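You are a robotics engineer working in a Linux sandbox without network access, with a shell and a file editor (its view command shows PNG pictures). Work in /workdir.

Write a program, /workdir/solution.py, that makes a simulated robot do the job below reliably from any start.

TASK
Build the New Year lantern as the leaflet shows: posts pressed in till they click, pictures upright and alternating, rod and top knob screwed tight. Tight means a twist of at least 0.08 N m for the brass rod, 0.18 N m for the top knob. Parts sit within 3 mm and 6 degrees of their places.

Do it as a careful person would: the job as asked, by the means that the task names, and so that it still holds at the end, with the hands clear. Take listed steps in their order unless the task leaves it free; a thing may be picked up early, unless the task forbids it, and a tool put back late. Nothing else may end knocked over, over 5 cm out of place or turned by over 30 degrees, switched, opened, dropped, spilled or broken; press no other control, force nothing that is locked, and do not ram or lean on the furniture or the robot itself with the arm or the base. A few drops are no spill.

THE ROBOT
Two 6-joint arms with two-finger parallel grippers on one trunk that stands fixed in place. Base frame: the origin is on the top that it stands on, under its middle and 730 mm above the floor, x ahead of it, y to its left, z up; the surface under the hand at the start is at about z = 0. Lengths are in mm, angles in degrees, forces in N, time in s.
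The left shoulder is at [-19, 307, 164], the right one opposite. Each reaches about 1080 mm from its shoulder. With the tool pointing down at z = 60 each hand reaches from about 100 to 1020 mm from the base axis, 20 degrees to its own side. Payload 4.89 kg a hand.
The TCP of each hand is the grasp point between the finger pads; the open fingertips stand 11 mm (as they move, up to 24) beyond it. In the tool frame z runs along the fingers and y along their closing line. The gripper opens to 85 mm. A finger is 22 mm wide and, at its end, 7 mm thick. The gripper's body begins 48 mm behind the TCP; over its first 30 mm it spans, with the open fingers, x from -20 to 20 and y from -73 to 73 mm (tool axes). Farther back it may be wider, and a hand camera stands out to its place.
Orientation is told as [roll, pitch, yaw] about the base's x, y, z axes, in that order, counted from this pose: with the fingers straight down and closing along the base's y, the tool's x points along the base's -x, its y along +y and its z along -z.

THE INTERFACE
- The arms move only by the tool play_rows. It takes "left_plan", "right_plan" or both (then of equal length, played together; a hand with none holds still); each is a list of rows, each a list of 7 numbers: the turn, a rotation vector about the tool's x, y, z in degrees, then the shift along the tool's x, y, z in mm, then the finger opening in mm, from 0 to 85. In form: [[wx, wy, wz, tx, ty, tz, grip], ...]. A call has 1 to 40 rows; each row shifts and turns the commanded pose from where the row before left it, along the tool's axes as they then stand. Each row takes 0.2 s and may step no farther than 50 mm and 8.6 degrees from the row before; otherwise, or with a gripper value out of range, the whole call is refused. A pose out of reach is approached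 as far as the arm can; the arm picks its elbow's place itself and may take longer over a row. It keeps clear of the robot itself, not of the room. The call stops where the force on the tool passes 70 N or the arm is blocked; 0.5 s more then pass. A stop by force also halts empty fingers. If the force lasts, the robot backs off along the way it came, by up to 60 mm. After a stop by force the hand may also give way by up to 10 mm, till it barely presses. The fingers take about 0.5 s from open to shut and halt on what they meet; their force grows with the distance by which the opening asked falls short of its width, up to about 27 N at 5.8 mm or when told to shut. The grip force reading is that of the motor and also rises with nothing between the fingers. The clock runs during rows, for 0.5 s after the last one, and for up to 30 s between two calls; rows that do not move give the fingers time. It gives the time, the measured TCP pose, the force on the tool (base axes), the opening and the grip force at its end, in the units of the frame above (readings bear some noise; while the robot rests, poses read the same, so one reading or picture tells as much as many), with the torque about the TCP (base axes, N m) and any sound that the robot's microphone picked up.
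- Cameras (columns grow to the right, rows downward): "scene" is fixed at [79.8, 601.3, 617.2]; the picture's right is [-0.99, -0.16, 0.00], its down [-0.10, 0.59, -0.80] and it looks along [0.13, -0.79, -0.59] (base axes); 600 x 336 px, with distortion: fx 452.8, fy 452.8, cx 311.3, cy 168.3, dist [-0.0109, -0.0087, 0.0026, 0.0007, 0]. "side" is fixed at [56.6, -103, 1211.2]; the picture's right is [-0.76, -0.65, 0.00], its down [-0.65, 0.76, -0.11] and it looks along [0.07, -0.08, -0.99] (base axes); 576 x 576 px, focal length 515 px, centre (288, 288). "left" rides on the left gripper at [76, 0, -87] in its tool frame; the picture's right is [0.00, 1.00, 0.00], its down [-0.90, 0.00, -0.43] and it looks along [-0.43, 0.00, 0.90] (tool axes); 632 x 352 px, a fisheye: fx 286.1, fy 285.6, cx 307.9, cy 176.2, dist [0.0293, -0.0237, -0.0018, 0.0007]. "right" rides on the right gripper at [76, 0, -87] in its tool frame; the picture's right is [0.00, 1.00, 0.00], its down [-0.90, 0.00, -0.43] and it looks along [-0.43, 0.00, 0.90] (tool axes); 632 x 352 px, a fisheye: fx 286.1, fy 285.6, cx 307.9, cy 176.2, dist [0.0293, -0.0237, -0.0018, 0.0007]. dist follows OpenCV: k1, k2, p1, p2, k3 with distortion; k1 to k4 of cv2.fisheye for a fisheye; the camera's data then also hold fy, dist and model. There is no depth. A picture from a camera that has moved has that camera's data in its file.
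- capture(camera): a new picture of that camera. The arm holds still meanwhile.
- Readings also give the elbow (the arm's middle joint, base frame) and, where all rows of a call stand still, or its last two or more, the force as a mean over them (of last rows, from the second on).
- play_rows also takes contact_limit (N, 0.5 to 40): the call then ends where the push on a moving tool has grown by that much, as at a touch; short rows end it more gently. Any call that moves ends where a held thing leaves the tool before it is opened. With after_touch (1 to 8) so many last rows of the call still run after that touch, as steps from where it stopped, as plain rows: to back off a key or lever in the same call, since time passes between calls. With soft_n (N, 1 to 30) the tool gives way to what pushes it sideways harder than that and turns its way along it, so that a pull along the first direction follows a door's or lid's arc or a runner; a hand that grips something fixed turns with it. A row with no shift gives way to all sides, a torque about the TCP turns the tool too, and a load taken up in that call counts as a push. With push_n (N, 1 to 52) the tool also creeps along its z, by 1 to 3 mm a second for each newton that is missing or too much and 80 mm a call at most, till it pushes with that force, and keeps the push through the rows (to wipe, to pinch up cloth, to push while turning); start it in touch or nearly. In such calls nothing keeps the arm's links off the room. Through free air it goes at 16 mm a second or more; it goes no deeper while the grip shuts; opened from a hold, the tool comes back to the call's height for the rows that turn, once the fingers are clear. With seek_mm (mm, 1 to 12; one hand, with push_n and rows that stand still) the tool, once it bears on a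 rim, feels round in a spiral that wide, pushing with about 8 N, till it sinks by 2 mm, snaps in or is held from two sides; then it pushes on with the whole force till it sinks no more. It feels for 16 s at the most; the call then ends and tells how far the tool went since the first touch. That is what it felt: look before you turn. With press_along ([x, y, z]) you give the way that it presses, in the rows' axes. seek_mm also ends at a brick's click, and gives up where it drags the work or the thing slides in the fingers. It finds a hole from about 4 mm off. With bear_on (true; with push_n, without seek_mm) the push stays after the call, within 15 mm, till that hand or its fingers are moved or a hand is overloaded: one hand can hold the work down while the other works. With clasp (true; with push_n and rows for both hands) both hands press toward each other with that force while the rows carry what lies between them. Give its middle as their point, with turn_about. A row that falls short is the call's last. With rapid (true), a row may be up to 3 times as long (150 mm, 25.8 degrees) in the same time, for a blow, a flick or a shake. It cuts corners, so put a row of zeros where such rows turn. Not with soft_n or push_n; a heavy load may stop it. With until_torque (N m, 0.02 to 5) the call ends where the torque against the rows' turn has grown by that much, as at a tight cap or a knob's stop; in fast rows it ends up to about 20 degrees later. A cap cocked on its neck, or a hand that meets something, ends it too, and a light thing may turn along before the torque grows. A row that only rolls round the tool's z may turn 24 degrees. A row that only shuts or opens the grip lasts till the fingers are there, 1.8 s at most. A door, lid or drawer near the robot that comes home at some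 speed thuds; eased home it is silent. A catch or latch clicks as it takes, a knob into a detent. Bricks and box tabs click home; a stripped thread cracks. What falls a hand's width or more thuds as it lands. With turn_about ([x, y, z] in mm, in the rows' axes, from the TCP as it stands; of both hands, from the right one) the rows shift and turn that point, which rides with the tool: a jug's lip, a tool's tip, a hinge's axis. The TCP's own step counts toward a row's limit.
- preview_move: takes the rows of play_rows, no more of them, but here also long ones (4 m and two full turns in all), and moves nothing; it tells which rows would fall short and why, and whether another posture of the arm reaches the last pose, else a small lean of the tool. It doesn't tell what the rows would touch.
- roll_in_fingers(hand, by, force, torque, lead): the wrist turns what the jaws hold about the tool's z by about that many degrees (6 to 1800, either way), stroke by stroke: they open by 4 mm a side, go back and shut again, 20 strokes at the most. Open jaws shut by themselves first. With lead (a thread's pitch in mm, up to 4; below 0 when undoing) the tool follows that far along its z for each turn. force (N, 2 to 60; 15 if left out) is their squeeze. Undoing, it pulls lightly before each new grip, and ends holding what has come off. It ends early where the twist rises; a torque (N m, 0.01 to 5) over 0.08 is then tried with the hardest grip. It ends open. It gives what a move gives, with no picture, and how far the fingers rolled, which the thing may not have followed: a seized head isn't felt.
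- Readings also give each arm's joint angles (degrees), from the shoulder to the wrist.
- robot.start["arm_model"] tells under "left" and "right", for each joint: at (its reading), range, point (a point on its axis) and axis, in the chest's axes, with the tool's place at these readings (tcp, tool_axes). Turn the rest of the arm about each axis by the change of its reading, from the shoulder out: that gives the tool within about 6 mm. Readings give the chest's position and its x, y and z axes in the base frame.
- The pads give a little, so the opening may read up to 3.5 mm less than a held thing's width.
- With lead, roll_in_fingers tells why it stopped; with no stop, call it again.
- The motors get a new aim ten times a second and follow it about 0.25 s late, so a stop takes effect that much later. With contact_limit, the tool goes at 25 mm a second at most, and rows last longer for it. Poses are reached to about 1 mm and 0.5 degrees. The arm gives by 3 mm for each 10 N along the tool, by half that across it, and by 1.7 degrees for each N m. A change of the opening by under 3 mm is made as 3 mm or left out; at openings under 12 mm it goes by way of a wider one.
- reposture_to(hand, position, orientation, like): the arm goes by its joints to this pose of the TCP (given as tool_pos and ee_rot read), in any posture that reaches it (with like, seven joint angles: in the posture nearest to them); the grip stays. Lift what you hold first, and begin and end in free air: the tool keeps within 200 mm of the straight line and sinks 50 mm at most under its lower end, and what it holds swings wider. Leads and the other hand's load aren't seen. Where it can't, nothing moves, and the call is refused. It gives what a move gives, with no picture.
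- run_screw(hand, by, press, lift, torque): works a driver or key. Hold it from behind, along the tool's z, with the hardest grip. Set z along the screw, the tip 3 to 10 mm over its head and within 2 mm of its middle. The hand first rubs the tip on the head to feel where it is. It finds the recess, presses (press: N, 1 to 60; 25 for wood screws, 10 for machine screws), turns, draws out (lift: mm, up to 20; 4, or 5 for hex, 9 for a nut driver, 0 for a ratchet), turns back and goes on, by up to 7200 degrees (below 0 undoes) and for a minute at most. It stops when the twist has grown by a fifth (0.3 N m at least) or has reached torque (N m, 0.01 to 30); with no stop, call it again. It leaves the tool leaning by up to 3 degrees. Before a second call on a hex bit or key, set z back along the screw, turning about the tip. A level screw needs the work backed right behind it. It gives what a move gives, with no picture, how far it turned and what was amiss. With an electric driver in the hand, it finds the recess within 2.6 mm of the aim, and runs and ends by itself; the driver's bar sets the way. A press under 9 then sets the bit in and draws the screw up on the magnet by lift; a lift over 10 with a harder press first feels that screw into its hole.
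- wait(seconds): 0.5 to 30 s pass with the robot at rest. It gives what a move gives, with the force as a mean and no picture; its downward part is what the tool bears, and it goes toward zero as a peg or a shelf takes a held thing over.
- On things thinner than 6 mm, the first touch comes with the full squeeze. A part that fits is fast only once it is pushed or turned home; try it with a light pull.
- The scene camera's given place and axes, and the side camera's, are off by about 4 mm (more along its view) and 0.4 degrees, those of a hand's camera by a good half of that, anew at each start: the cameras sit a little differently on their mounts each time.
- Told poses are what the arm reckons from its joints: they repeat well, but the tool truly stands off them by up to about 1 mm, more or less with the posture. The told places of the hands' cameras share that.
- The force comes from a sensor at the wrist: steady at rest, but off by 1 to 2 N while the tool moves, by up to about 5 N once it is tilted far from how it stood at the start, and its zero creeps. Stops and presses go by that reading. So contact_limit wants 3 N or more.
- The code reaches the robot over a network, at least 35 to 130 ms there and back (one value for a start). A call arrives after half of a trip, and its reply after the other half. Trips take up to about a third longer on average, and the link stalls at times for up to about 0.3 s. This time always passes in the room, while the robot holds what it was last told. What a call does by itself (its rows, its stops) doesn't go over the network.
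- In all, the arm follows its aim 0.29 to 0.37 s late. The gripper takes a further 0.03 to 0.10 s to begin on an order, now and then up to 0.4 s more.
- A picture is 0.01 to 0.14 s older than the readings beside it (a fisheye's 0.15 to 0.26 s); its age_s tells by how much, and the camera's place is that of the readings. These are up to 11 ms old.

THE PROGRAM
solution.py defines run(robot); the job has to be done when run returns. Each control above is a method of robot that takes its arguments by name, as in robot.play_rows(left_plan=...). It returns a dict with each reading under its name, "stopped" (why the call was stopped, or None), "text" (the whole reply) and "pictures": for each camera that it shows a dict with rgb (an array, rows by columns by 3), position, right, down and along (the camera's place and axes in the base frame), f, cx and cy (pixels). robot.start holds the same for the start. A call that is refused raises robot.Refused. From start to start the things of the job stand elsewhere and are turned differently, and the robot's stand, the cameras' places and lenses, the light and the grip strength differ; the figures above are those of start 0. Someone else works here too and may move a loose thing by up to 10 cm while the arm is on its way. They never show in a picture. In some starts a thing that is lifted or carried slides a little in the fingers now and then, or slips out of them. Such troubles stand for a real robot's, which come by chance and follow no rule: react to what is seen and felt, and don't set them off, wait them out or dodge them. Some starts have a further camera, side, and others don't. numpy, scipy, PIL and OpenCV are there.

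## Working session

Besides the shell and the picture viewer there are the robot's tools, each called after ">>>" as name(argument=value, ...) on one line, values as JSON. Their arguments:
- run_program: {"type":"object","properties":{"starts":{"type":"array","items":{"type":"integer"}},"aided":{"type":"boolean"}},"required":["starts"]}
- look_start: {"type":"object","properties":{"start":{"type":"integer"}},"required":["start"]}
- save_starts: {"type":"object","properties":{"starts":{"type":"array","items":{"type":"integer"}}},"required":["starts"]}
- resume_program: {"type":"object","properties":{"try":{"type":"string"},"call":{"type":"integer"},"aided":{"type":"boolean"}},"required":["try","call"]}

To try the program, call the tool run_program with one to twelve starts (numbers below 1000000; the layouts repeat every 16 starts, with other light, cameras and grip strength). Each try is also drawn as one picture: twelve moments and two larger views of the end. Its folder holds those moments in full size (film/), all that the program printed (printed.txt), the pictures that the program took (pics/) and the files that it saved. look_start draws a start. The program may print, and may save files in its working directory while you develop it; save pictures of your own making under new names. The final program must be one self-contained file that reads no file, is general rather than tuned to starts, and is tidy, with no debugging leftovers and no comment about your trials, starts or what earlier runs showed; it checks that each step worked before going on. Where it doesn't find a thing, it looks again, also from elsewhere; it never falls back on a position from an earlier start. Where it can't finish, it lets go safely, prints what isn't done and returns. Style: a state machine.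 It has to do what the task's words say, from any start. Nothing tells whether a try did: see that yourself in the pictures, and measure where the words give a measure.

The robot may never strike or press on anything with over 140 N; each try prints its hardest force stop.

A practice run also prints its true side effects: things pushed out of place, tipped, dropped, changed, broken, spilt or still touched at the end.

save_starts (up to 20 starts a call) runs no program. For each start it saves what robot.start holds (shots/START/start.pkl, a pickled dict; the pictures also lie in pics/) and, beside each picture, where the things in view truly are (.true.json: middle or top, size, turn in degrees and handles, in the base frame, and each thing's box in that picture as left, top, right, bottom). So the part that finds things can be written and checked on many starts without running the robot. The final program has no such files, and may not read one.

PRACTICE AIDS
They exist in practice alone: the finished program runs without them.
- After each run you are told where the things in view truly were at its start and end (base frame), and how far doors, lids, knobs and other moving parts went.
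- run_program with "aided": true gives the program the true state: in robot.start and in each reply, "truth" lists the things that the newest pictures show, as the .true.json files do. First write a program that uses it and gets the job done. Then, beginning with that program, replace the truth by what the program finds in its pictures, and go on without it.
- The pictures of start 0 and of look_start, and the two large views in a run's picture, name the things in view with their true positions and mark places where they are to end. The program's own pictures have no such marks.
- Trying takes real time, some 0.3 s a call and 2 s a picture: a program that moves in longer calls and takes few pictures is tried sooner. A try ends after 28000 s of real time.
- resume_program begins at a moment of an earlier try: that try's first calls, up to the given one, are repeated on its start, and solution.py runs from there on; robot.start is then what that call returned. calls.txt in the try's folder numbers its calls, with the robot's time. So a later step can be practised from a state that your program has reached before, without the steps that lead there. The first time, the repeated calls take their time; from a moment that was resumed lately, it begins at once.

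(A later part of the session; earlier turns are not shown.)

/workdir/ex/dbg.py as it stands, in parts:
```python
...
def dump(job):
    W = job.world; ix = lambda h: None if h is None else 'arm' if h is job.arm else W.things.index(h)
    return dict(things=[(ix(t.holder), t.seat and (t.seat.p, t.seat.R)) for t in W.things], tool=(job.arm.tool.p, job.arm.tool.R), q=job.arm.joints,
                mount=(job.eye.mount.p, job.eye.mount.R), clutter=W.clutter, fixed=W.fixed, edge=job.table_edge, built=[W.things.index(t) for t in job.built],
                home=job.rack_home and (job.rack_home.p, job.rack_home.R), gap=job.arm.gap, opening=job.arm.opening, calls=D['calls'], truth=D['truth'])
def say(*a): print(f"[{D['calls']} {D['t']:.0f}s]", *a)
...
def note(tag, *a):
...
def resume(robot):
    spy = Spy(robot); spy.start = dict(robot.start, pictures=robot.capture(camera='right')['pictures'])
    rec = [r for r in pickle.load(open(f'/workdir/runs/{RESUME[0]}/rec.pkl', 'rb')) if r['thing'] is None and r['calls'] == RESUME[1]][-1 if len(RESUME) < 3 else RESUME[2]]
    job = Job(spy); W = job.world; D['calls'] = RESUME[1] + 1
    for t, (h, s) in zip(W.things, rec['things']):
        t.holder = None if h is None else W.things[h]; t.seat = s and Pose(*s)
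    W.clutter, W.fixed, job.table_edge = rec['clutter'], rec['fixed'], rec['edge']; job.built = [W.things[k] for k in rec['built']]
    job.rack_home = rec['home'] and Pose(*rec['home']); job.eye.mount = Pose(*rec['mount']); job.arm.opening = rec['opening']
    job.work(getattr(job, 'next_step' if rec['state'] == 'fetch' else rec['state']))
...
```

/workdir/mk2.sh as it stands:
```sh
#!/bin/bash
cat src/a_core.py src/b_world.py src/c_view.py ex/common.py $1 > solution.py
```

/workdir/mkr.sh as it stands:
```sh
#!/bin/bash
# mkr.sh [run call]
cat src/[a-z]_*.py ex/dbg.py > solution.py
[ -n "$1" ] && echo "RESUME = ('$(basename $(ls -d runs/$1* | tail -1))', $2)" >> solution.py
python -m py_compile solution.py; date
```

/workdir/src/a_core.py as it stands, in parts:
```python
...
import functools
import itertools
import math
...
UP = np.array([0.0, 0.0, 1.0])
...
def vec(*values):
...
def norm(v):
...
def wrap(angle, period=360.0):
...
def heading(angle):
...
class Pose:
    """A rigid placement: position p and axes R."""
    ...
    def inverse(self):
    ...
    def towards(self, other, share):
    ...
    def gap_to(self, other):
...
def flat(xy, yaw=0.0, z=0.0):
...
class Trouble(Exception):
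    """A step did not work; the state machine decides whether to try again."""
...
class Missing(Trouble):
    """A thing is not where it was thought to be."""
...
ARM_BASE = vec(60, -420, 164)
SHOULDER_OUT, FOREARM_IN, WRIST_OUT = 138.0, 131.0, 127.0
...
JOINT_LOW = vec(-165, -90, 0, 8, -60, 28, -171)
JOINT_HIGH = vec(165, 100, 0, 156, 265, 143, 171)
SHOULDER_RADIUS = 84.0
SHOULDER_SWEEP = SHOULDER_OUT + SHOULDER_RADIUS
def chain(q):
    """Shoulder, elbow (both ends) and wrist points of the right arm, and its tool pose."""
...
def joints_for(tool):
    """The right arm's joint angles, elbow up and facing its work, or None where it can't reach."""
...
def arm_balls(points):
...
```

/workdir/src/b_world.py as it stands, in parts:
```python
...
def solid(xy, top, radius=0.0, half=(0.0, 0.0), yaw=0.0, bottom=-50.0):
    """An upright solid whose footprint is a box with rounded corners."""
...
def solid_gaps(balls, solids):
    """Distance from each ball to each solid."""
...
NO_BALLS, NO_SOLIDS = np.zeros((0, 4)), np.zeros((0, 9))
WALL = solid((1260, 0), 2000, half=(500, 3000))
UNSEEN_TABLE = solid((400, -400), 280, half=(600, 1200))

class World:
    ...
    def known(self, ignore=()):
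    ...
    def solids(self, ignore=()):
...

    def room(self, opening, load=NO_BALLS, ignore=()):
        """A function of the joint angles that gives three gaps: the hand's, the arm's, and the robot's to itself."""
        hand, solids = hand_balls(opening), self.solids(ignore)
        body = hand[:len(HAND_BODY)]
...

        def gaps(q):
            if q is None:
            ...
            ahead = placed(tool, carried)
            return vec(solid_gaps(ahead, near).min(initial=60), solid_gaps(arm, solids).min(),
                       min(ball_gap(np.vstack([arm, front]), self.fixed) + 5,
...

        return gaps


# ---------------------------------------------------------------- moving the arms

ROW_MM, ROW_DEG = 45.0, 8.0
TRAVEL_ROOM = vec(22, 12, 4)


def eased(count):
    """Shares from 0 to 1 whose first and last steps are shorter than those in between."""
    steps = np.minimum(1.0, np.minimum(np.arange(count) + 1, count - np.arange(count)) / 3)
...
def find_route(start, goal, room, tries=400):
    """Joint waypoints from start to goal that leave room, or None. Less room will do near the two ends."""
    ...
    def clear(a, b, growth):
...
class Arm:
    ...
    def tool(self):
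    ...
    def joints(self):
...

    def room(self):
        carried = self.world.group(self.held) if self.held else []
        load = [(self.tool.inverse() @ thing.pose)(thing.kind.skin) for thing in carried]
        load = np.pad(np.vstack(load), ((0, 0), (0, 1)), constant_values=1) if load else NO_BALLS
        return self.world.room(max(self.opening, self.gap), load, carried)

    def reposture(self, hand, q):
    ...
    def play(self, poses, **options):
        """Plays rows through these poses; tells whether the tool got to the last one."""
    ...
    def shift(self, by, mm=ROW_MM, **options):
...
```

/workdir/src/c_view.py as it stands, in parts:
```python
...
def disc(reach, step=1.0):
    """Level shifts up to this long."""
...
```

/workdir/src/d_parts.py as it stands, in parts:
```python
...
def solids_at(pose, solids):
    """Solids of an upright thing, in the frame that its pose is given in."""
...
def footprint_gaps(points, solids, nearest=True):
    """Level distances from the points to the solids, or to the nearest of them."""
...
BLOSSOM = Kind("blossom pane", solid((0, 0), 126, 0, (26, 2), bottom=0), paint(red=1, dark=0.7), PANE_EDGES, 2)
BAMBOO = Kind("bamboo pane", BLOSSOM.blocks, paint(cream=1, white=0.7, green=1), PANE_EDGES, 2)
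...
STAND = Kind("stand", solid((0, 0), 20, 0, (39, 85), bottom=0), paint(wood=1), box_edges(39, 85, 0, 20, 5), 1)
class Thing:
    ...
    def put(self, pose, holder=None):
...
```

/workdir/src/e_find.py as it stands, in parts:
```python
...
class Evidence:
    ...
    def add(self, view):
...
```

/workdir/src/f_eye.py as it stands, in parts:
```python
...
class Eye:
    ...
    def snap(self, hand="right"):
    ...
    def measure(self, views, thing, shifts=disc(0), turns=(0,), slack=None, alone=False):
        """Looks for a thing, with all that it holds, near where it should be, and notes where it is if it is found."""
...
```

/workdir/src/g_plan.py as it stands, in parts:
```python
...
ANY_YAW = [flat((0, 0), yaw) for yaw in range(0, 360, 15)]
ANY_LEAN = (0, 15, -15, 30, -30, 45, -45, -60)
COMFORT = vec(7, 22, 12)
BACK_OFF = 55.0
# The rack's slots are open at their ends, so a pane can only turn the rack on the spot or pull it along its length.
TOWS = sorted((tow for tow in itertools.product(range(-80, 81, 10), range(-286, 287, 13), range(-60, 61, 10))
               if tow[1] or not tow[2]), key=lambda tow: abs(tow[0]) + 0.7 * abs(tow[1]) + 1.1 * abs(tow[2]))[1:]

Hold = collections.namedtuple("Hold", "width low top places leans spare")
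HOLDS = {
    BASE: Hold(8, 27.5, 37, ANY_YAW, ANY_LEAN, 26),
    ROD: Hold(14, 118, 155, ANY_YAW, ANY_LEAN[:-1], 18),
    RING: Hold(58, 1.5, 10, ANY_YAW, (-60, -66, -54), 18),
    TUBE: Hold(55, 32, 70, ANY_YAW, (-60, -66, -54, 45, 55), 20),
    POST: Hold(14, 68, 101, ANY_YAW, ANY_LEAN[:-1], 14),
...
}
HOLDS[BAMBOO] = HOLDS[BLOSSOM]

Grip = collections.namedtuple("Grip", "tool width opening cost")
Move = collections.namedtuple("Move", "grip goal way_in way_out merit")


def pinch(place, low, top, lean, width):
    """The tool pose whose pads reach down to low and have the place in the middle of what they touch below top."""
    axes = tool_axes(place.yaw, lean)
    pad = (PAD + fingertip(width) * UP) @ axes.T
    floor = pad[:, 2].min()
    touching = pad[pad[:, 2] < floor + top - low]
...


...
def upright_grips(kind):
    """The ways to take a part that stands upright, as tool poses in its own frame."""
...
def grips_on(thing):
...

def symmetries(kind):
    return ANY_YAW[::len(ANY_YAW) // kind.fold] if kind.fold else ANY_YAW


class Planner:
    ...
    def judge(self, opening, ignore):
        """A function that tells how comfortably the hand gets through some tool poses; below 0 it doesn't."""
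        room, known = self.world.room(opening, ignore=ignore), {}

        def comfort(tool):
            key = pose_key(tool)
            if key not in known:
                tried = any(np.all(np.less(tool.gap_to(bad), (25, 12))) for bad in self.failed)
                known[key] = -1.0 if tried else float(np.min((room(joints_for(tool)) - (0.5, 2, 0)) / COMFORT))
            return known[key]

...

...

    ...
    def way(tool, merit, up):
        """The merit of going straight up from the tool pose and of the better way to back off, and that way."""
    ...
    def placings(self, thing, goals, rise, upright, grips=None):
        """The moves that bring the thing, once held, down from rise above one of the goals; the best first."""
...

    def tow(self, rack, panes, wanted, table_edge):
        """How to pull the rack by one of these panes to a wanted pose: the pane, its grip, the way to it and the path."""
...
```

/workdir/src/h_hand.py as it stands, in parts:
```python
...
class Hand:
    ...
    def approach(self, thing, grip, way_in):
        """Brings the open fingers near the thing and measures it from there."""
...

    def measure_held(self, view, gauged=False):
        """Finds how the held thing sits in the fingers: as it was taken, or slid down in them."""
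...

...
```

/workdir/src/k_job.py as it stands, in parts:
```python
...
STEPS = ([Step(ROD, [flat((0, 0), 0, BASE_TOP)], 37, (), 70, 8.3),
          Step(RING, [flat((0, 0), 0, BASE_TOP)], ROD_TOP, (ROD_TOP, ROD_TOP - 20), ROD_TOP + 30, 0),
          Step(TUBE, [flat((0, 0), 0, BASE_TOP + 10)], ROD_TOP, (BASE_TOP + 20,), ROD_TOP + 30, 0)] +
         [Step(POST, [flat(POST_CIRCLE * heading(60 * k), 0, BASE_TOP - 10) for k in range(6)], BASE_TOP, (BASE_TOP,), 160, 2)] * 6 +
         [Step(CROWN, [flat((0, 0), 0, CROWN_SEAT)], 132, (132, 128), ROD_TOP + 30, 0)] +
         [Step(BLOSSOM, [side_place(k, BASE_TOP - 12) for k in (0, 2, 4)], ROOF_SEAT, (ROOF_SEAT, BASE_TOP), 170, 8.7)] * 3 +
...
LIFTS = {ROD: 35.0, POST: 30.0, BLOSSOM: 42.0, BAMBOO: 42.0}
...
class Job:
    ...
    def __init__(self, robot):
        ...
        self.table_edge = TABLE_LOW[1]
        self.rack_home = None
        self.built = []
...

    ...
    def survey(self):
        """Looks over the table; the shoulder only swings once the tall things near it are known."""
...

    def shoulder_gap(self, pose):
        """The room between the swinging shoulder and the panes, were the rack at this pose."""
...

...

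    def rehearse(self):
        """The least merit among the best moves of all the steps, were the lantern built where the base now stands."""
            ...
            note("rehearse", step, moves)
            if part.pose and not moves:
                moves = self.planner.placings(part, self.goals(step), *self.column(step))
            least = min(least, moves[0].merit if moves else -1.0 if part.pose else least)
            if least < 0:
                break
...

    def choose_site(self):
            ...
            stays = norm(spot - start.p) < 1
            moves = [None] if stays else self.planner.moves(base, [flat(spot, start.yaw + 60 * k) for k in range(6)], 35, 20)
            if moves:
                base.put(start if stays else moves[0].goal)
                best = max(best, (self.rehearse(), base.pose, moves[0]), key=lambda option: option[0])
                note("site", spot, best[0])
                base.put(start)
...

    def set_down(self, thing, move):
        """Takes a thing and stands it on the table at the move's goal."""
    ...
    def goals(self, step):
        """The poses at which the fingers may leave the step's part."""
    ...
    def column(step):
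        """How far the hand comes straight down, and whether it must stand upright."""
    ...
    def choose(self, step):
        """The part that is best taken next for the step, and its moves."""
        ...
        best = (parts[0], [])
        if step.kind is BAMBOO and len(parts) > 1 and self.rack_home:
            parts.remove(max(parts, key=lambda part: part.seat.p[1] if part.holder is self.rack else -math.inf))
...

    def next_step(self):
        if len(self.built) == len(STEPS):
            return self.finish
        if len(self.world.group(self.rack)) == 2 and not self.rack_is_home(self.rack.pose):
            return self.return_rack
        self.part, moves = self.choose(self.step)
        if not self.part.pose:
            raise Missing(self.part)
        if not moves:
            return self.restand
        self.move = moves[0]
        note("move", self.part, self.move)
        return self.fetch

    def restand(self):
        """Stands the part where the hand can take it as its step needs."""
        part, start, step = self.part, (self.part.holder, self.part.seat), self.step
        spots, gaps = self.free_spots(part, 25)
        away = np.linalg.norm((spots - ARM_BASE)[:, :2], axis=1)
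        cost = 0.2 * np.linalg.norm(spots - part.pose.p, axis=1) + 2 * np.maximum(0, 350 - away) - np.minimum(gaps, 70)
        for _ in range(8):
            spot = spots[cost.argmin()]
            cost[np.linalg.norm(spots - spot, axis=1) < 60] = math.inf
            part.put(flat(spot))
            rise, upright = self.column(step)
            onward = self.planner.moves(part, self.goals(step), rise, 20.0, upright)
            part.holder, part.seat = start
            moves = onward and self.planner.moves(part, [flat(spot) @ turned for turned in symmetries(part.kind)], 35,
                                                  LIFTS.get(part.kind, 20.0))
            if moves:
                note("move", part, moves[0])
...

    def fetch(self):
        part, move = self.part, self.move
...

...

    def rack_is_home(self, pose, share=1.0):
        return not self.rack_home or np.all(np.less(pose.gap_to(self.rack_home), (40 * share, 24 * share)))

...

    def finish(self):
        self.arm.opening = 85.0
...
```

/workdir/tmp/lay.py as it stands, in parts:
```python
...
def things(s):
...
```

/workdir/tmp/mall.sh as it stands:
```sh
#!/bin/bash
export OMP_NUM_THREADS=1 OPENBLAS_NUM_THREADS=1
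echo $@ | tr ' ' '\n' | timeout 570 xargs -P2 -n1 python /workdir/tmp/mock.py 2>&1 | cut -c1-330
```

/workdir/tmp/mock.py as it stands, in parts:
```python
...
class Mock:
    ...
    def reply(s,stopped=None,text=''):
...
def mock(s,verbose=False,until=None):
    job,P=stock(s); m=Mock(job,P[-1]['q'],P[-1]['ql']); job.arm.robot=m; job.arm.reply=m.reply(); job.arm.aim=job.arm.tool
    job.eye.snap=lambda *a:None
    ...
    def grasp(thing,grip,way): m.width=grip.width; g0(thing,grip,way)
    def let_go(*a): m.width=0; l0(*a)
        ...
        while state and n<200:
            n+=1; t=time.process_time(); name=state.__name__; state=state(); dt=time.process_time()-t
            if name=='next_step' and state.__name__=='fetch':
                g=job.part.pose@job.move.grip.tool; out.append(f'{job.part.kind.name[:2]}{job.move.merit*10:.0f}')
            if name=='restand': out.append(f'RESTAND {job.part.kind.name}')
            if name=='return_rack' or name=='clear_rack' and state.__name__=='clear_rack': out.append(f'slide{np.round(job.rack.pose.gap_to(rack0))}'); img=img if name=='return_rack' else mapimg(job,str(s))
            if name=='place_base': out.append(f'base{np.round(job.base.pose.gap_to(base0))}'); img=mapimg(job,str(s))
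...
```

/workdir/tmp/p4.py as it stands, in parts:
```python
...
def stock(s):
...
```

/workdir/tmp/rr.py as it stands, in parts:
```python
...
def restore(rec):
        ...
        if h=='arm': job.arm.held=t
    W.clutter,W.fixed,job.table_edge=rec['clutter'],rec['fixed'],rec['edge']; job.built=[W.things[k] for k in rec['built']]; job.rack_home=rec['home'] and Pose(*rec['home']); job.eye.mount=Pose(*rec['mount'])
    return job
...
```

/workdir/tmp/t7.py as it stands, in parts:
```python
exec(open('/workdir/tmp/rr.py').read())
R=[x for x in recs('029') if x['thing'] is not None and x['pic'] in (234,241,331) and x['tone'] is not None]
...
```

View /workdir/tmp/a.png

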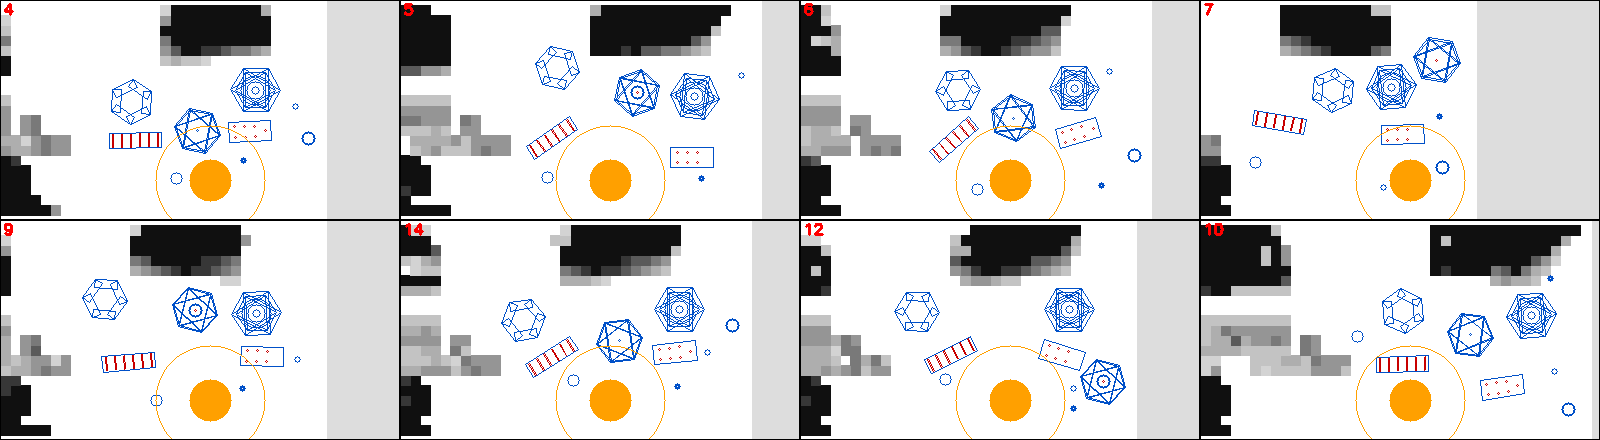

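```bash
cd /workdir && python - <<'E'
p='src/b_world.py'; s=open(p).read()
s=s.replace("TRAVEL_ROOM = vec(22, 12, 4)","TRAVEL_ROOM = vec(22, 8, 4)")
s=s.replace('''    def room(self, opening, load=NO_BALLS, ignore=()):''','''    def swing_range(self, swing, ignore=()):
        """How far the shoulder can swing to either side of this angle before it comes near a thing."""
        angles = np.arange(JOINT_LOW[0], JOINT_HIGH[0] + 1)
        balls = np.array([vec(ARM_BASE + SHOULDER_OUT * heading(angle + 90), SHOULDER_RADIUS) for angle in angles])
        gaps = solid_gaps(balls, self.known(ignore)).min(1, initial=100)
        barred = angles[gaps < min(TRAVEL_ROOM[1], np.interp(swing, angles, gaps) - 1.5)]
        return barred[barred < swing].max(initial=-180), barred[barred > swing].min(initial=180)

    def room(self, opening, load=NO_BALLS, ignore=()):''')
s=s.replace('''    def room(self):
        carried = self.world.group(self.held) if self.held else []
        load = [(self.tool.inverse() @ thing.pose)(thing.kind.skin) for thing in carried]
        load = np.pad(np.vstack(load), ((0, 0), (0, 1)), constant_values=1) if load else NO_BALLS
        return self.world.room(max(self.opening, self.gap), load, carried)
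''','''    def room(self):
        return self.world.room_holding(self.held, self.held and self.held.seat, max(self.opening, self.gap))
''')
s=s.replace('''        return gaps

''','''        return gaps

    def room_holding(self, thing, seat, opening):
        """The same while the hand holds a thing, if any, at this seat in the tool frame."""
        if thing is None:
            return self.room(opening)
        group, into_hand = self.group(thing), seat @ thing.pose.inverse()
        load = np.vstack([(into_hand @ member.pose)(member.kind.skin) for member in group])
        return self.room(opening, np.c_[load, np.ones(len(load))], group)

''',1)
open(p,'w').write(s)

p='src/g_plan.py'; s=open(p).read()
s=s.replace("RING: Hold(58, 1.5, 10, ANY_YAW, (-60, -66, -54), 18),","RING: Hold(58, 1.5, 10, ANY_YAW, (-60, -66, -54, 0, 30, -30), 18),")
s=s.replace("TUBE: Hold(55, 32, 70, ANY_YAW, (-60, -66, -54, 45, 55), 20),","TUBE: Hold(55, 32, 70, ANY_YAW, (-60, -66, -54, 45, 55, 0, 25, -25, -42), 20),")
s=s.replace("""}
HOLDS[BAMBOO]""","""    STAND: Hold(78, 3, 20, [flat((0, y), yaw) for y in (-74, 74) for yaw in (-90, 90)], (0, -25, 25, -40, 40, -50, 50), 7),
}
HOLDS[BAMBOO]""")
s=s.replace("""        room, known = self.world.room(opening, ignore=ignore), {}
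""","""        room, known = self.world.room(opening, ignore=ignore), {}
        low, high = self.world.swing_range(self.arm.joints[0], ignore)
""")
s=s.replace("""                tried = any(np.all(np.less(tool.gap_to(bad), (25, 12))) for bad in self.failed)
                known[key] = -1.0 if tried else float(np.min((room(joints_for(tool)) - (0.5, 2, 0)) / COMFORT))
""","""                q = joints_for(tool)
                barred = q is None or not low < q[0] < high or any(alike(tool, bad) for bad in self.failed)
                known[key] = -1.0 if barred else float(np.min((room(q) - (0.5, 2, 0)) / COMFORT))
""")
s=s.replace("""def symmetries(kind):""","""def alike(a, b):
    return norm(a.p - b.p) < 25 and np.trace(a.R.T @ b.R) > 2.94


def symmetries(kind):""")
s=s.replace("COMFORT = vec(7, 22, 12)","COMFORT = vec(7, 14, 12)")
old=s[s.index("    def tow(self"):]
new='''    def reaches(self, tool, opening):
        """Whether there is a plain route from where the arm is to this tool pose."""
        return find_route(self.arm.joints, joints_for(tool), self.world.room(opening), tries=0) is not None

    def passable(self, thing, moves, lift, rise):
        """The best of the moves for which there are routes to the thing and with it to the goal, or None."""
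        rejected = []
        for move in moves:
            taking, giving = thing.pose @ move.grip.tool, move.goal @ move.grip.tool
            if len(rejected) > 24:
                break
            if any(alike(tool, bad) for bad in rejected for tool in (taking, giving)):
                continue
            room = self.world.room_holding(thing, move.grip.tool.inverse(), move.grip.width)
            if not self.reaches(taking + BACK_OFF * move.way_in, move.grip.opening):
                rejected.append(taking)
            elif find_route(joints_for(taking + lift * UP), joints_for(giving + rise * UP), room, tries=0) is None:
                rejected.append(giving)
            else:
                return move
        return None

    def tow(self, holder, handles, wanted, table_edge, ignore=()):
        """How to slide a holder by one of the handles to a wanted pose, were some things out of the way, or None."""
        start, group = holder.pose, self.world.group(holder)
        ways = []
        for handle in handles:
            taking = self.judge(upright_grips(handle.kind)[0].opening, [handle, *ignore])
            ways += [(*self.way(handle.pose @ grip.tool, taking, 10), handle, grip) for grip in grips_on(handle)]
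        ways = sorted((way for way in ways if way[0] >= 0), key=lambda way: norm(way[2].pose.p - start.p) / 400 - way[0])
        others = np.vstack([self.world.solids([*group, *ignore]), solid((0, 0), 0, 62), solid(ARM_BASE, 0, 85),
                            solid((300, table_edge - 470), 0, 0, (600, 500))])
        others = others[footprint_gaps(start.p[None], others, nearest=False)[0] < 420]
        rim = holder.kind.skin[holder.kind.skin[:, 2] == 0]
        least = min(6.0, footprint_gaps(start(rim), others).min() - 1)
        towing = self.judge(upright_grips(handles[0].kind)[0].opening, [*group, *ignore])
        riders = np.vstack([holder.kind.blocks] + [rider.solids(rider.seat) for rider in group[1:]])

        @functools.cache
        def reached(k):
            _, way_in, handle, grip = ways[k]
            return bool(ignore) or self.reaches(handle.pose @ grip.tool + BACK_OFF * way_in, grip.opening)

        def shoulder_clear(pose, tool):
            return solid_gaps(arm_balls(chain(joints_for(tool))[0]), solids_at(pose, riders)).min() > 2

        for first, run, second in TOWS:
            turned = start @ flat((0, 0), first)
            corners = [start, turned, turned @ flat((0, run)), turned @ flat((0, run), second)]
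            if not wanted(corners[-1]) or footprint_gaps(corners[-1](rim), others).min() < least:
                continue
            path = poses_along(corners, 26, 10)
            if any(footprint_gaps(pose(rim), others).min() < least for pose in path):
                continue
            for k, (_, way_in, handle, grip) in enumerate(ways):
                tools = [pose @ start.inverse() @ handle.pose @ grip.tool for pose in path]
                if (towing(tools[::-1] + [tools[-1] + BACK_OFF * UP]) >= 0 and all(map(shoulder_clear, path, tools))
                        and reached(k)):
                    return Tow(handle, grip, way_in, corners)
        return None
'''
s=s.replace(old,new)
s=s.replace('''Move = collections.namedtuple("Move", "grip goal way_in way_out merit")
''','''Move = collections.namedtuple("Move", "grip goal way_in way_out merit")
Tow = collections.namedtuple("Tow", "handle grip way_in corners")


def poses_along(corners, mm, degrees):
    return [a.towards(b, share) for a, b in zip(corners, corners[1:])
            for share in np.linspace(0, 1, math.ceil(max(np.divide(a.gap_to(b), (mm, degrees))) - 0.01) + 1)[1:]]
''')
open(p,'w').write(s)

p='src/h_hand.py'; s=open(p).read()
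s=s.replace('''    def measure_held(self''','''    def tow(self, holder, tow):
        """Slides a holder over the table."""
        arm, handle = self.arm, tow.handle
        self.approach(handle, tow.grip, tow.way_in)
        start, slot = holder.pose, handle.seat
        self.grasp(handle, tow.grip, tow.way_in)
        hold = start.inverse() @ arm.tool
        corners = [start @ tow.corners[0].inverse() @ corner for corner in tow.corners]
        try:
            arm.play([pose @ hold for pose in poses_along(corners, 5, 2.5)], contact_limit=10)
        finally:
            pose = arm.tool @ hold.inverse()
            pose = flat(pose.p, pose.yaw)
            self.let_go(tow.grip.opening, *((pose, None) if handle is holder else (start @ slot, holder)))
            holder.put(pose)
        arm.shift(BACK_OFF * UP, 12)
        if not self.eye.measure([self.eye.snap()], holder, disc(14, 1.5), range(-6, 7, 2)):
            raise Missing(holder)

    def measure_held(self''')
open(p,'w').write(s)

p='src/k_job.py'; s=open(p).read()
old=s[s.index("    def shoulder_gap"):s.index("    def rehearse")]
new='''    def shoulder_gap(self, holder, pose):
        """The room between the swinging shoulder and what the holder holds, were it at this pose."""
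        edges = [rider.seat((x * rider.kind.radius, 0, 0)) for rider in self.world.group(holder)[1:] for x in (-1, 0, 1)]
        return np.linalg.norm((pose(np.reshape(edges, (-1, 3))) - ARM_BASE)[:, :2], axis=1).min(initial=1e3) - SHOULDER_SWEEP

    def plan_tow(self, holder, wanted, ignore=()):
        handles = self.world.group(holder)[1:] if holder is self.rack else [holder]
        return self.planner.tow(holder, handles, wanted, self.table_edge, ignore)

    def pull_clear(self, holder):
        """Slides a holder out of the shoulder's sweep, or else moves a part that keeps it from sliding there."""
        wanted = lambda pose: self.shoulder_gap(holder, pose) > 15
        tow = self.plan_tow(holder, wanted)
        if tow:
            self.homes.setdefault(holder, holder.pose)
            return self.hand.tow(holder, tow)
        near = [thing for thing in self.loose.values() if thing.pose and not thing.holder and thing not in
                (self.rack, self.stand) and len(self.world.group(thing)) == 1]
        for thing in sorted(near, key=lambda thing: norm(thing.pose.p - holder.pose.p))[:4]:
            tow = self.plan_tow(holder, wanted, [thing])
            if tow and self.stand_elsewhere(thing, np.vstack([holder.solids(pose) for pose in poses_along(tow.corners, 26, 10)])):
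                return None
        raise Trouble(f"no way to slide the {holder.kind.name} aside")

    def clear_rack(self):
        if self.shoulder_gap(self.rack, self.rack.pose) > 7:
            return self.place_base
        self.pull_clear(self.rack)
        return self.clear_rack

    def free_spots(self, thing, margin, keep_out=NO_SOLIDS):
        """Places on the table where the thing would have this much room, and the room that it has there."""
        spots = np.array([(x, y, 0) for x in range(0, 720, 12) for y in range(-1140, 400, 12)], float)
        spots = np.vstack([thing.pose.p * (1, 1, 0), spots])
        others = [self.world.solids(self.world.group(thing)), solid((0, 0), 0, 70), solid(ARM_BASE, 0, 100), keep_out]
        others += [holder.solids(home) for holder, home in self.homes.items()]
        gaps = np.minimum(footprint_gaps(spots, np.vstack(others)), spots[:, 1] - self.table_edge - 30) - thing.kind.radius
        return spots[gaps > margin], gaps[gaps > margin]

    def stand_elsewhere(self, thing, keep_out=NO_SOLIDS, suits=lambda: True):
        """Stands a thing on a free spot at which it suits; tells whether there was one."""
        start, lift = (thing.holder, thing.seat), LIFTS.get(thing.kind, 20.0)
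        spots, gaps = self.free_spots(thing, 14, keep_out)
        away = np.linalg.norm((spots - ARM_BASE)[:, :2], axis=1)
        cost = 0.2 * np.linalg.norm(spots - thing.pose.p, axis=1) + 2 * np.maximum(0, 350 - away) - np.minimum(gaps, 70)
        for _ in range(min(8, len(cost))):
            spot = flat(spots[cost.argmin()], thing.pose.yaw)
            cost[np.linalg.norm(spots - spot.p, axis=1) < 60] += 1000
            thing.put(spot)
            suited = suits()
            thing.holder, thing.seat = start
            moves = self.planner.moves(thing, [spot @ turned for turned in symmetries(thing.kind)], 35, lift) if suited else []
            move = self.planner.passable(thing, moves, lift, 35)
            if move:
                note("move", thing, move)
                self.set_down(thing, move)
                return True
        return False

'''
s=s.replace(old,new)
s=s.replace("self.rack_home = None","self.homes = {}")
s=s.replace("""            if part.pose and not moves:
                moves = self.planner.placings(part, self.goals(step), *self.column(step))
            least = min(least, moves[0].merit if moves else -1.0 if part.pose else least)
""","""            if part.pose and not (moves and moves[0].merit > 0.75):
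                moves = self.planner.placings(part, self.goals(step), *self.column(step))
            least = min(least, moves[0].merit if moves else -1.0 if part.pose else least)
""")
s=s.replace("""            moves = [None] if stays else self.planner.moves(base, [flat(spot, start.yaw + 60 * k) for k in range(6)], 35, 20)
            if moves:
                base.put(start if stays else moves[0].goal)
                best = max(best, (self.rehearse(), base.pose, moves[0]), key=lambda option: option[0])
""","""            goals = [flat(spot, start.yaw + 60 * k) for k in range(6)]
            move = None if stays else self.planner.passable(base, self.planner.moves(base, goals, 35, 20), 20, 35)
            if stays or move:
                base.put(start if stays else move.goal)
                best = max(best, (self.rehearse(), base.pose, move), key=lambda option: option[0])
""")
s=s.replace("and len(parts) > 1 and self.rack_home:","and len(parts) > 1 and self.rack in self.homes:")
old=s[s.index("    def next_step"):s.index("    def fetch")]
new='''    def next_step(self):
        """Chooses how to do the next step."""
        if any(self.due_home(holder) for holder in self.homes):
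            return self.return_holder
        if len(self.built) == len(STEPS):
            return self.finish
        self.part, moves = self.choose(self.step)
        if not self.part.pose:
            raise Missing(self.part)
        self.move = self.planner.passable(self.part, moves, LIFTS.get(self.step.kind, 20.0), self.column(self.step)[0])
        if not self.move or self.move.merit < 0.45:
            return self.restand
        note("move", self.part, self.move)
        return self.fetch

    def restand(self):
        """Stands the part where the hand can take it as its step needs, or clears the way to it."""
        step, least = self.step, self.move.merit + 0.3 if self.move else 0.3
        rise, upright = self.column(step)
        suits = lambda: any(move.merit > least for move in self.planner.moves(self.part, self.goals(step), rise, 20.0, upright))
        if step.kind not in (BLOSSOM, BAMBOO) and self.stand_elsewhere(self.part, suits=suits):
            return self.next_step
        if self.move:
            return self.fetch
        if self.shoulder_gap(self.stand, self.stand.pose) > 7:
            raise Trouble(f"no way to take the {step.kind.name}")
        self.pull_clear(self.stand)
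        return self.next_step

'''
s=s.replace(old,new)
old=s[s.index("    def rack_is_home"):s.index("    def finish")]
new='''    def at_home(self, holder, pose, share=1.0):
        return np.all(np.less(pose.gap_to(self.homes[holder]), (40 * share, 24 * share)))

    def due_home(self, holder):
        """The stand goes back once it is empty, the rack by the last pane in it."""
        return len(self.world.group(holder)) == 1 + (holder is self.rack) and not self.at_home(holder, holder.pose)

    def return_holder(self):
        holder = next(filter(self.due_home, self.homes))
        tow = self.plan_tow(holder, lambda pose: self.at_home(holder, pose, 0.7))
        if not tow:
            raise Trouble(f"no way to slide the {holder.kind.name} back")
        self.hand.tow(holder, tow)
        return self.next_step

'''
s=s.replace(old,new)
open(p,'w').write(s)

p='tmp/mock.py'; s=open(p).read()
s=s.replace("name=='return_rack' or name","name=='return_holder' or name").replace("img=img if name=='return_rack'","img=img if name=='return_holder'")
s=s.replace("m=Mock(job,P[-1]['q'],P[-1]['ql'])","m=Mock(job,vec(np.clip(P[0]['q'][0],-160,40),P[-1]['q'][1:]*0+(-5,0,80,75,90,0)),P[-1]['ql'])")
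s=s.replace("if name=='next_step' and state.__name__=='fetch':","if name in('next_step','restand') and state.__name__=='fetch':")
s=s.replace("out.append(f'RESTAND {job.part.kind.name}')","out.append(f'RE:{job.part.kind.name[:4]}'+('(stand)' if job.stand in job.homes else ''))")
open(p,'w').write(s)
p='ex/dbg.py'; s=open(p).read()
s=s.replace("home=job.rack_home and (job.rack_home.p, job.rack_home.R)","home={W.things.index(h): (p.p, p.R) for h, p in job.homes.items()}")
s=s.replace("job.rack_home = rec['home'] and Pose(*rec['home'])","job.homes = {W.things[k]: Pose(*p) for k, p in (rec['home'] or {}).items()}")
open(p,'w').write(s)
p='tmp/rr.py'; s=open(p).read()
s=s.replace("job.rack_home=rec['home'] and Pose(*rec['home'])","job.homes={W.things[k]:Pose(*p) for k,p in (rec['home'] or {}).items()}")
open(p,'w').write(s)
E
python - <<'E'
exec(open('/workdir/tmp/off.py').read())
print([(s,round(survey(s)[0]['q'][0])) for s in range(16)])
E
tmp/mall.sh 7 10 12 3 4 5 6 9 14 0
```

```text
[(0, 40), (1, 14), (2, -73), (3, -72), (4, -88), (5, -6), (6, 1), (7, -25), (8, 14), (9, -73), (10, 40), (11, 0), (12, -12), (13, -17), (14, -22), (15, -2)]
10 cpu 6 robot 0 calls 0 TROUBLE in clear_rack: no way to slide the rack aside
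12 cpu 62 robot 679 calls 241 slide[39.  0.] base[181. 120.] (place_base 28s) ro13 li13 sh6 po12 po12 po13 po13 po13 po13 cr12 bl13 bl13 bl12 ba13 ba13 ba12 ro13 ja12 RE:top  to13
7 cpu 73 robot 870 calls 279 base[517. 120.] (place_base 18s) RE:rod ro12 RE:ligh(stand) li13 sh13 po12 po13 po12 po13 po13 po13 slide[0. 0.] cr12 bl13 bl13 bl12 ba13 ba13 ba12 ro13 (next_step 11s) RE:jade(stand) ja13 to13
4 cpu 79 robot 678 calls 236 base[164.  60.] (place_base 49s) ro8 li13 sh13 po12 po12 po13 po13 po13 po12 cr12 bl13 bl13 bl12 ba13 ba13 ba12 ro13 ja13 RE:top  to13
5 cpu 61 robot 702 calls 242 slide[104.   0.] base[114. 120.] (place_base 26s) ro12 li13 sh11 po9 po13 po12 po12 po12 po12 cr12 bl13 bl12 bl12 ba12 ba13 slide[26.  0.] ba13 ro13 ja13 to13
6 cpu 56 robot 676 calls 241 slide[26. 40.] base[125. 180.] (place_base 24s) ro13 li12 sh11 po9 po13 po12 po13 po13 po12 cr11 bl13 bl12 bl12 ba13 ba12 slide[26. 10.] ba12 ro13 ja13 to13
9 cpu 56 robot 710 calls 239 base[163. 180.] (place_base 24s) ro13 li13 sh12 po12 po13 po12 po13 po13 po12 cr12 bl13 bl13 bl12 ba13 ba13 ba12 ro13 ja13 RE:top  to13
14 cpu 60 robot 690 calls 249 slide[13. 40.] base[126.  60.] (place_base 26s) ro8 li12 sh11 po9 po13 po12 po13 po13 po12 cr11 bl12 bl12 bl12 ba13 ba12 slide[13. 10.] ba13 ro13 ja13 RE:top  to13
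0 cpu 62 robot 843 calls 272 base[586. 120.] (place_base 20s) RE:rod ro7 li12 sh13 po12 po10 po12 po12 po10 po12 cr12 bl12 bl12 bl12 ba13 ba13 ba12 RE:roof ro13 ja12 RE:top  to13
```

```bash
cd /workdir && cat > tmp/p5.py <<'E'
exec(open('/workdir/tmp/mock.py').read())
print([round(p['q'][0]) for p in survey(3)])
job,P=stock(10); m=Mock(job,vec(40,-5,0,80,75,90,0),P[-1]['ql']); job.arm.robot=m; job.arm.reply=m.reply()
print(job.world.swing_range(40),[(t.kind.name,np.round(t.pose.p[:2])) for t in job.loose.values()])
for pane in job.world.group(job.rack)[1:4]:
    room=job.world.room(15,ignore=[pane])
    print(np.round(pane.pose.p))
    for g in grips_on(pane):
        t=pane.pose@g.tool; q=joints_for(t)
        if q is not None: print('   ',np.round(t.R[:,2]*10),np.round(q).astype(int),np.round(room(q)),np.round(room(joints_for(t+55*UP))))
E
python tmp/p5.py; grep -n "84\|shoulder" ex/e[2-4].py | head
```

```text
[-72, -73, -72, -72, -72, -72, -72, -72, -70, -90, -80, -60, -110]
(np.float64(-13.0), np.float64(180.0)) [('roof', array([ 398., -905.])), ('crown', array([ 415., -392.])), ('base', array([ 321., -661.])), ('rack', array([ 203., -390.])), ('stand', array([ 111., -790.])), ('shade tube', array([ 314., -210.])), ('light ring', array([   22., -1054.])), ('jade ring', array([ 174., -998.])), ('top knob', array([ 546., -982.]))]
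[ 201. -300.    6.]
    [-3. -0. -9.] [ -3 -36   0 142  86  92  -4] [14. 32. 28.] [40. 32. 39.]
    [-5. -0. -9.] [ -2 -28   0 139  83  92  -4] [14. 33. 43.] [41. 33. 41.]
    [-6. -0. -8.] [ -2 -20   0 136  80  92  -3] [11. 34. 46.] [41. 34. 41.]
    [-7. -0. -7.] [ -2 -12   0 133  76  92  -2] [ 7. 35. 46.] [41. 35. 42.]
[ 202. -336.    6.]
    [-3. -0. -9.] [-12 -39   0 143  84  95 -13] [14.  8. 18.] [40.  8. 24.]
    [-5. -0. -9.] [-11 -31   0 140  82  96 -11] [14. 12. 34.] [41. 12. 29.]
    [-6. -0. -8.] [ -9 -23   0 137  79  96  -9] [11. 15. 36.] [41. 15. 31.]
    [-7. -0. -7.] [ -8 -14   0 134  76  97  -7] [ 7. 17. 37.] [41. 17. 32.]
    [-3. -0. -9.] [-12 -39   0 143  84  95 167] [14.  8. 31.] [40.  8. 24.]
    [-5. -0. -9.] [-11 -31   0 140  82  96 169] [14. 12. 34.] [41. 12. 29.]
[ 203. -372.    6.]
    [-3. -0. -9.] [-22 -42   0 144  84  98 -23] [ 14. -14.  16.] [ 40. -14.  15.]
    [-5. -0. -9.] [-19 -33   0 141  82 100 -18] [14. -7. 28.] [41. -7. 21.]
    [-6. -0. -8.] [-17 -24   0 138  80 101 -15] [11. -2. 31.] [41. -2. 25.]
    [-7. -0. -7.] [-15 -15   0 136  76 102 -12] [ 7.  2. 33.] [41.  2. 28.]
    [-3. -0. -9.] [-22 -42   0 144  84  98 157] [ 14. -14.  18.] [ 40. -14.  15.]
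    [-5. -0. -9.] [-19 -33   0 141  82 100 162] [14. -7. 28.] [41. -7. 21.]
    [-6. -0. -8.] [-17 -24   0 138  80 101 165] [11. -2. 31.] [41. -2. 25.]
    [-7. -0. -7.] [-15 -15   0 136  76 102 168] [ 7.  2. 33.] [41.  2. 28.]
```

```bash
cd /workdir && python - <<'E'
p='src/g_plan.py'; s=open(p).read()
old=s[s.index("# The rack's slots are open"):s.index("\nHold = collections")]
s=s.replace(old,"""# The rack's slots are open at their ends, so a pane can only turn the rack on the spot or pull it along its length.
TOW_STEPS = (flat((0, 16)), flat((0, -16)), flat((0, 0), 10), flat((0, 0), -10))
""")
s=s.replace('"handle grip way_in corners"','"handle grip way_in path"')
old=s[s.index("def poses_along"):s.index("def pinch(")]
s=s.replace(old,'''def tow_path(start, allowed, wanted):
    """The shortest chain of allowed poses, in tow steps, that ends at a wanted one; or None."""
    queue, seen = [(0, 0, [start], None)], {(0, 0, 0)}
    while queue and len(seen) < 5000:
        cost, _, path, last = heapq.heappop(queue)
        for step in TOW_STEPS:
            pose = path[-1] @ step
            cell = tuple(np.rint(vec((pose.p - start.p)[:2], wrap(pose.yaw - start.yaw)) / 10))
            if cell not in seen:
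                seen.add(cell)
                if allowed(pose):
                    if wanted(pose):
                        return path + [pose]
                    heapq.heappush(queue, (cost + (1 if step is last else 3), len(seen), path + [pose], step))
    return None


''')
old=s[s.index("        @functools.cache\n        def reached"):]
s=s.replace(old,'''        def clear(pose):
            return footprint_gaps(pose(rim), others).min() >= least

        def held(hold, pose):
            return (clear(pose) and towing([pose @ hold]) >= 0 and
                    solid_gaps(arm_balls(chain(joints_for(pose @ hold))[0]), solids_at(pose, riders)).min() > 2)

        for _, way_in, handle, grip in ways[:10] if tow_path(start, clear, wanted) else ():
            tool = handle.pose @ grip.tool
            hold = start.inverse() @ tool
            if ignore or self.reaches(tool + BACK_OFF * way_in, grip.opening):
                path = tow_path(start, functools.partial(held, hold),
                                lambda pose: wanted(pose) and towing([pose @ hold + BACK_OFF * UP]) >= 0)
                if path:
                    return Tow(handle, grip, way_in, path)
        return None
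''')
open(p,'w').write(s)
p='src/a_core.py'; s=open(p).read()
s=s.replace("import itertools","import heapq\nimport itertools")
open(p,'w').write(s)
p='src/h_hand.py'; s=open(p).read()
s=s.replace("""        corners = [start @ tow.corners[0].inverse() @ corner for corner in tow.corners]
""","""        tools = [start @ tow.path[0].inverse() @ pose @ hold for pose in tow.path]
""")
s=s.replace("arm.play([pose @ hold for pose in poses_along(corners, 5, 2.5)], contact_limit=10)","arm.play([a.towards(b, k / 4) for a, b in zip(tools, tools[1:]) for k in (1, 2, 3, 4)], contact_limit=10)")
open(p,'w').write(s)
p='src/k_job.py'; s=open(p).read()
s=s.replace("for pose in poses_along(tow.corners, 26, 10)])","for pose in tow.path])")
s=s.replace("""            return self.hand.tow(holder, tow)
""","""            self.hand.tow(holder, tow)
            return True
""")
s=s.replace("""                return None
        raise Trouble(f"no way to slide the {holder.kind.name} aside")
""","""                return True
        return False
""")
s=s.replace("""        if self.shoulder_gap(self.rack, self.rack.pose) > 7:
            return self.place_base
        self.pull_clear(self.rack)
        return self.clear_rack
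""","""        if self.shoulder_gap(self.rack, self.rack.pose) < 5 and self.pull_clear(self.rack):
            return self.clear_rack
        return self.place_base
""")
s=s.replace("""        if self.shoulder_gap(self.stand, self.stand.pose) > 7:
            raise Trouble(f"no way to take the {step.kind.name}")
        self.pull_clear(self.stand)
        return self.next_step
""","""        if any(self.shoulder_gap(holder, holder.pose) < 5 and self.pull_clear(holder) for holder in (self.stand, self.rack)):
            return self.next_step
        raise Trouble(f"no way to take the {step.kind.name}")
""")
s=s.replace("self.shoulder_gap(holder, pose) > 15","self.shoulder_gap(holder, pose) > 12")
s=s.replace("Slides a holder out of the shoulder's sweep, or else moves a part that keeps it from sliding there.","Slides a holder out of the shoulder's sweep, or moves a part that hinders that; tells whether it did either.")
open(p,'w').write(s)
p='src/b_world.py'; s=open(p).read()
s=s.replace("TRAVEL_ROOM = vec(22, 8, 4)","TRAVEL_ROOM = vec(22, 11, 4)")
s=s.replace("solid_gaps(arm, solids).min(),","(solid_gaps(arm, solids).min(1) + SHOULDER_SPARE * (np.arange(len(arm)) < 6)).min(),")
s=s.replace("gaps = solid_gaps(balls, self.known(ignore)).min(1, initial=100)","gaps = solid_gaps(balls, self.known(ignore)).min(1, initial=100) + SHOULDER_SPARE")
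s=s.replace("UNSEEN_TABLE =","SHOULDER_SPARE = 10.0  # the shoulder keeps to its circle, so it needs this much less room than the links\nUNSEEN_TABLE =")
open(p,'w').write(s)
p='tmp/mock.py'; s=open(p).read()
s=s.replace("t=time.process_time(); name=state.__name__;","t=time.process_time(); name=state.__name__; verbose and print(name,flush=True);")
open(p,'w').write(s)
E
sed -i 's/timeout 570/timeout 300/' tmp/mall.sh; tmp/mall.sh 10 3 7 1 11 8
```

```text
10 cpu 93 robot 703 calls 241 slide[217.  60.] base[0. 0.] (place_base 37s) ro13 li13 sh13 po12 po13 po12 po13 po13 po13 cr12 bl13 bl13 bl12 ba13 ba13 slide[22. 10.] ba12 ro13 ja13 RE:top  to13
3 cpu 137 robot 693 calls 239 slide[32.  0.] base[139. 120.] (place_base 97s) ro13 li13 sh6 po12 po12 po13 po13 po13 po12 cr11 bl12 bl12 bl12 ba13 ba13 ba12 ro13 ja13 to13
1 cpu 78 robot 693 calls 240 slide[112.  10.] base[0. 0.] (place_base 30s) ro13 li13 sh13 po12 po13 po12 po13 po13 po12 cr12 bl13 bl13 bl12 ba13 ba13 slide[16. 10.] ba12 ro13 ja13 RE:top  (restand 10s) to13
7 cpu 135 robot 861 calls 279 base[517.  60.] (place_base 26s) RE:rod ro13 RE:ligh(stand) li13 sh13 po12 po13 po12 po13 po13 po13 slide[0. 0.] (return_holder 37s) cr12 bl13 bl13 bl12 ba13 ba13 ba12 ro13 (next_step 13s) RE:jade(stand) ja13 to13
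8 cpu 52 robot 454 calls 148 slide[64. 50.] base[50. 60.] (place_base 26s) ro13 li13 sh13 po12 po12 po13 po12 po13 po12 cr12 bl12 TROUBLE in restand: no way to take the blossom pane
11 cpu 72 robot 678 calls 240 slide[96. 50.] base[108.  60.] (place_base 32s) ro13 li13 sh13 po12 po13 po12 po13 po13 po13 cr12 bl13 bl13 bl12 ba13 ba13 slide[22. 10.] ba12 ro13 ja13 to13
```

```bash
cd /workdir && python - <<'E'
p='src/k_job.py'; s=open(p).read()
s=s.replace("""        wanted = lambda pose: self.shoulder_gap(holder, pose) > 12
""","""        off_mast = lambda pose: min(norm((pose @ rider.seat).p[:2]) for rider in self.world.group(holder)[1:]) > 150
        wanted = lambda pose: self.shoulder_gap(holder, pose) > 12 and off_mast(pose)
""")
open(p,'w').write(s)
E
./mkr.sh; (tmp/mall.sh 8 13 15 > tmp/o1.txt &) 
```

```text
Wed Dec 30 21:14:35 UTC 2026
```

>>> run_program(starts=[15], aided=true)

```text
start 15: the program ran to its end; ended at 516 s after 191 calls; force stops 0; side effects: ln shade is still touched; picture: runs/031_start15/film.png
truly, at the start (base frame, mm): lantern base middle [405.0, -464.0, 19.0], turned 155.0 degrees; light ring middle [506.0, -870.0, 10.0], turned -63.0 degrees; shade tube middle [286.0, -74.0, 35.0], turned -109.0 degrees; lantern crown middle [442.0, -239.0, 5.0], turned -88.0 degrees; blossom pane middle [181.0, -135.0, 69.0], turned 5.0 degrees; blossom pane middle [184.0, -171.0, 69.0], turned 5.0 degrees; blossom pane middle [188.0, -207.0, 69.0], turned 5.0 degrees; bamboo pane middle [191.0, -242.0, 69.0], turned 5.0 degrees; bamboo pane middle [194.0, -278.0, 69.0], turned 5.0 degrees; bamboo pane middle [197.0, -314.0, 69.0], turned 5.0 degrees; lantern roof middle [421.0, -707.0, 28.0], turned -91.0 degrees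; jade ring middle [351.0, -909.0, 5.0], turned 136.0 degrees; brass rod middle [148.0, -732.0, 92.0], turned 150.0 degrees; lantern post middle [190.0, -615.0, 69.0], turned 150.0 degrees; lantern post middle [170.0, -650.0, 69.0], turned 150.0 degrees; lantern post middle [150.0, -685.0, 69.0], turned 150.0 degrees
truly, at the end (base frame, mm): lantern base middle [401.0, -465.0, 19.0], turned 152.0 degrees; light ring middle [402.0, -465.0, 36.0], turned 29.0 degrees; shade tube middle [403.0, -464.0, 72.0], turned 167.0 degrees; lantern crown middle [442.0, -239.0, 5.0], turned -88.0 degrees; blossom pane middle [171.0, -26.0, 69.0], turned 5.0 degrees; blossom pane middle [174.0, -62.0, 69.0], turned 5.0 degrees; blossom pane middle [178.0, -98.0, 69.0], turned 5.0 degrees; bamboo pane middle [181.0, -131.0, 69.0], turned 5.0 degrees; bamboo pane middle [184.0, -169.0, 69.0], turned 5.0 degrees; bamboo pane middle [188.0, -205.0, 69.0], turned 5.0 degrees; lantern roof middle [421.0, -707.0, 28.0], turned -91.0 degrees; jade ring middle [351.0, -909.0, 5.0], turned 136.0 degrees; brass rod middle [401.0, -465.0, 114.0], turned 163.0 degrees; lantern post middle [190.0, -615.0, 69.0], turned 150.0 degrees; lantern post middle [170.0, -650.0, 69.0], turned 150.0 degrees; lantern post middle [150.0, -685.0, 69.0], turned 150.0 degrees
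133 453s]   stop: stopped in row 5 (right hand): LIM F [2.1 1.2 1.5] p [ 401.6 -464.7   91.9]
[133 453s]   lower [-0.4 -0.   4.3] F [2.1 1.2 1.5]
[138 458s]   stop: stopped in row 5 (right hand): LIM F [2.  1.2 1.2] p [ 401.  -467.3   91.9]
[138 458s]   lower [ 0.5 -0.3  4.3] F [2.  1.2 1.2]
[141 461s]   stop: stopped in row 5 (right hand): LIM F [1.6 1.1 1.5] p [ 400.6 -464.6   91.5]
[141 461s]   lower [-0.  -0.   3.9] F [1.6 1.1 1.5]
[145 466s]   stop: stopped in row 5 (right hand): LIM F [1.4 1.  1.4] p [ 401.5 -466.8   91.7]
[145 466s]   lower [-0.4  0.3  4.1] F [1.4 1.  1.4]
[149 470s]   stop: stopped in row 5 (right hand): LIM F [2.1 0.6 1.8] p [ 399.8 -465.3   91.8]
[149 470s]   lower [-0.1  0.4  4.2] F [2.1 0.6 1.8]
[155 477s]   stop: stopped in row 5 (right hand): LIM F [2.  1.  1.5] p [ 402.3 -466.    91.8]
[155 477s]   lower [-0.3 -0.1  4.2] F [2.  1.  1.5]
[160 482s]   stop: stopped in row 5 (right hand): LIM F [2.  0.8 1.7] p [ 401.4 -464.    91.8]
[160 482s]   lower [-0.1 -0.3  4.2] F [2.  0.8 1.7]
[165 488s]   stop: stopped in row 5 (right hand): LIM F [2.1 1.4 1.6] p [ 400.9 -466.9   91.5]
[165 488s]   lower [-0.1  1.   3.9] F [2.1 1.4 1.6]
[171 494s]   stop: stopped in row 6 (right hand): LIM F [2.6 0.8 1.6] p [ 399.5 -464.8   91.8]
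[171 494s]   lower [-0.1 -0.2  4.2] F [2.6 0.8 1.6]
[177 501s]   stop: stopped in row 5 (right hand): LIM F [1.7 1.1 1.6] p [ 403.  -466.6   91.6]
[177 501s]   lower [0.1 0.5 4. ] F [1.7 1.1 1.6]
[184 508s]   stop: stopped in row 6 (right hand): LIM F [2.7 0.9 1.5] p [ 399.6 -466.3   91.5]
[184 508s]   lower [0.3 0.4 3.9] F [2.7 0.9 1.5]
[191 516s]   stop: stopped in row 6 (right hand): LIM F [1.4 0.8 1.1] p [ 403.1 -465.1   91.5]
[191 516s]   lower [-0.1 -0.1  3.9] F [1.4 0.8 1.1]
Traceback (most recent call last):
  File "solution.py", line 2006, in run
    try: resume(robot) if RESUME else _run(Spy(robot))
                                      ~~~~^^^^^^^^^^^^
  File "solution.py", line 1940, in run
    job.work(job.wake)
    ~~~~~~~~^^^^^^^^^^
  File "solution.py", line 1935, in work
    state = state()
  File "solution.py", line 1884, in fit
    tool = hand.feel_in(hand.tool_for(goal), vec(step.gates) - self.seat.p[2] if step.gates else (),
  File "solution.py", line 1528, in feel_in
    raise Trouble(f"the {self.arm.held.kind.name} does not go in")
<run_path>.Trouble: the shade tube does not go in
```

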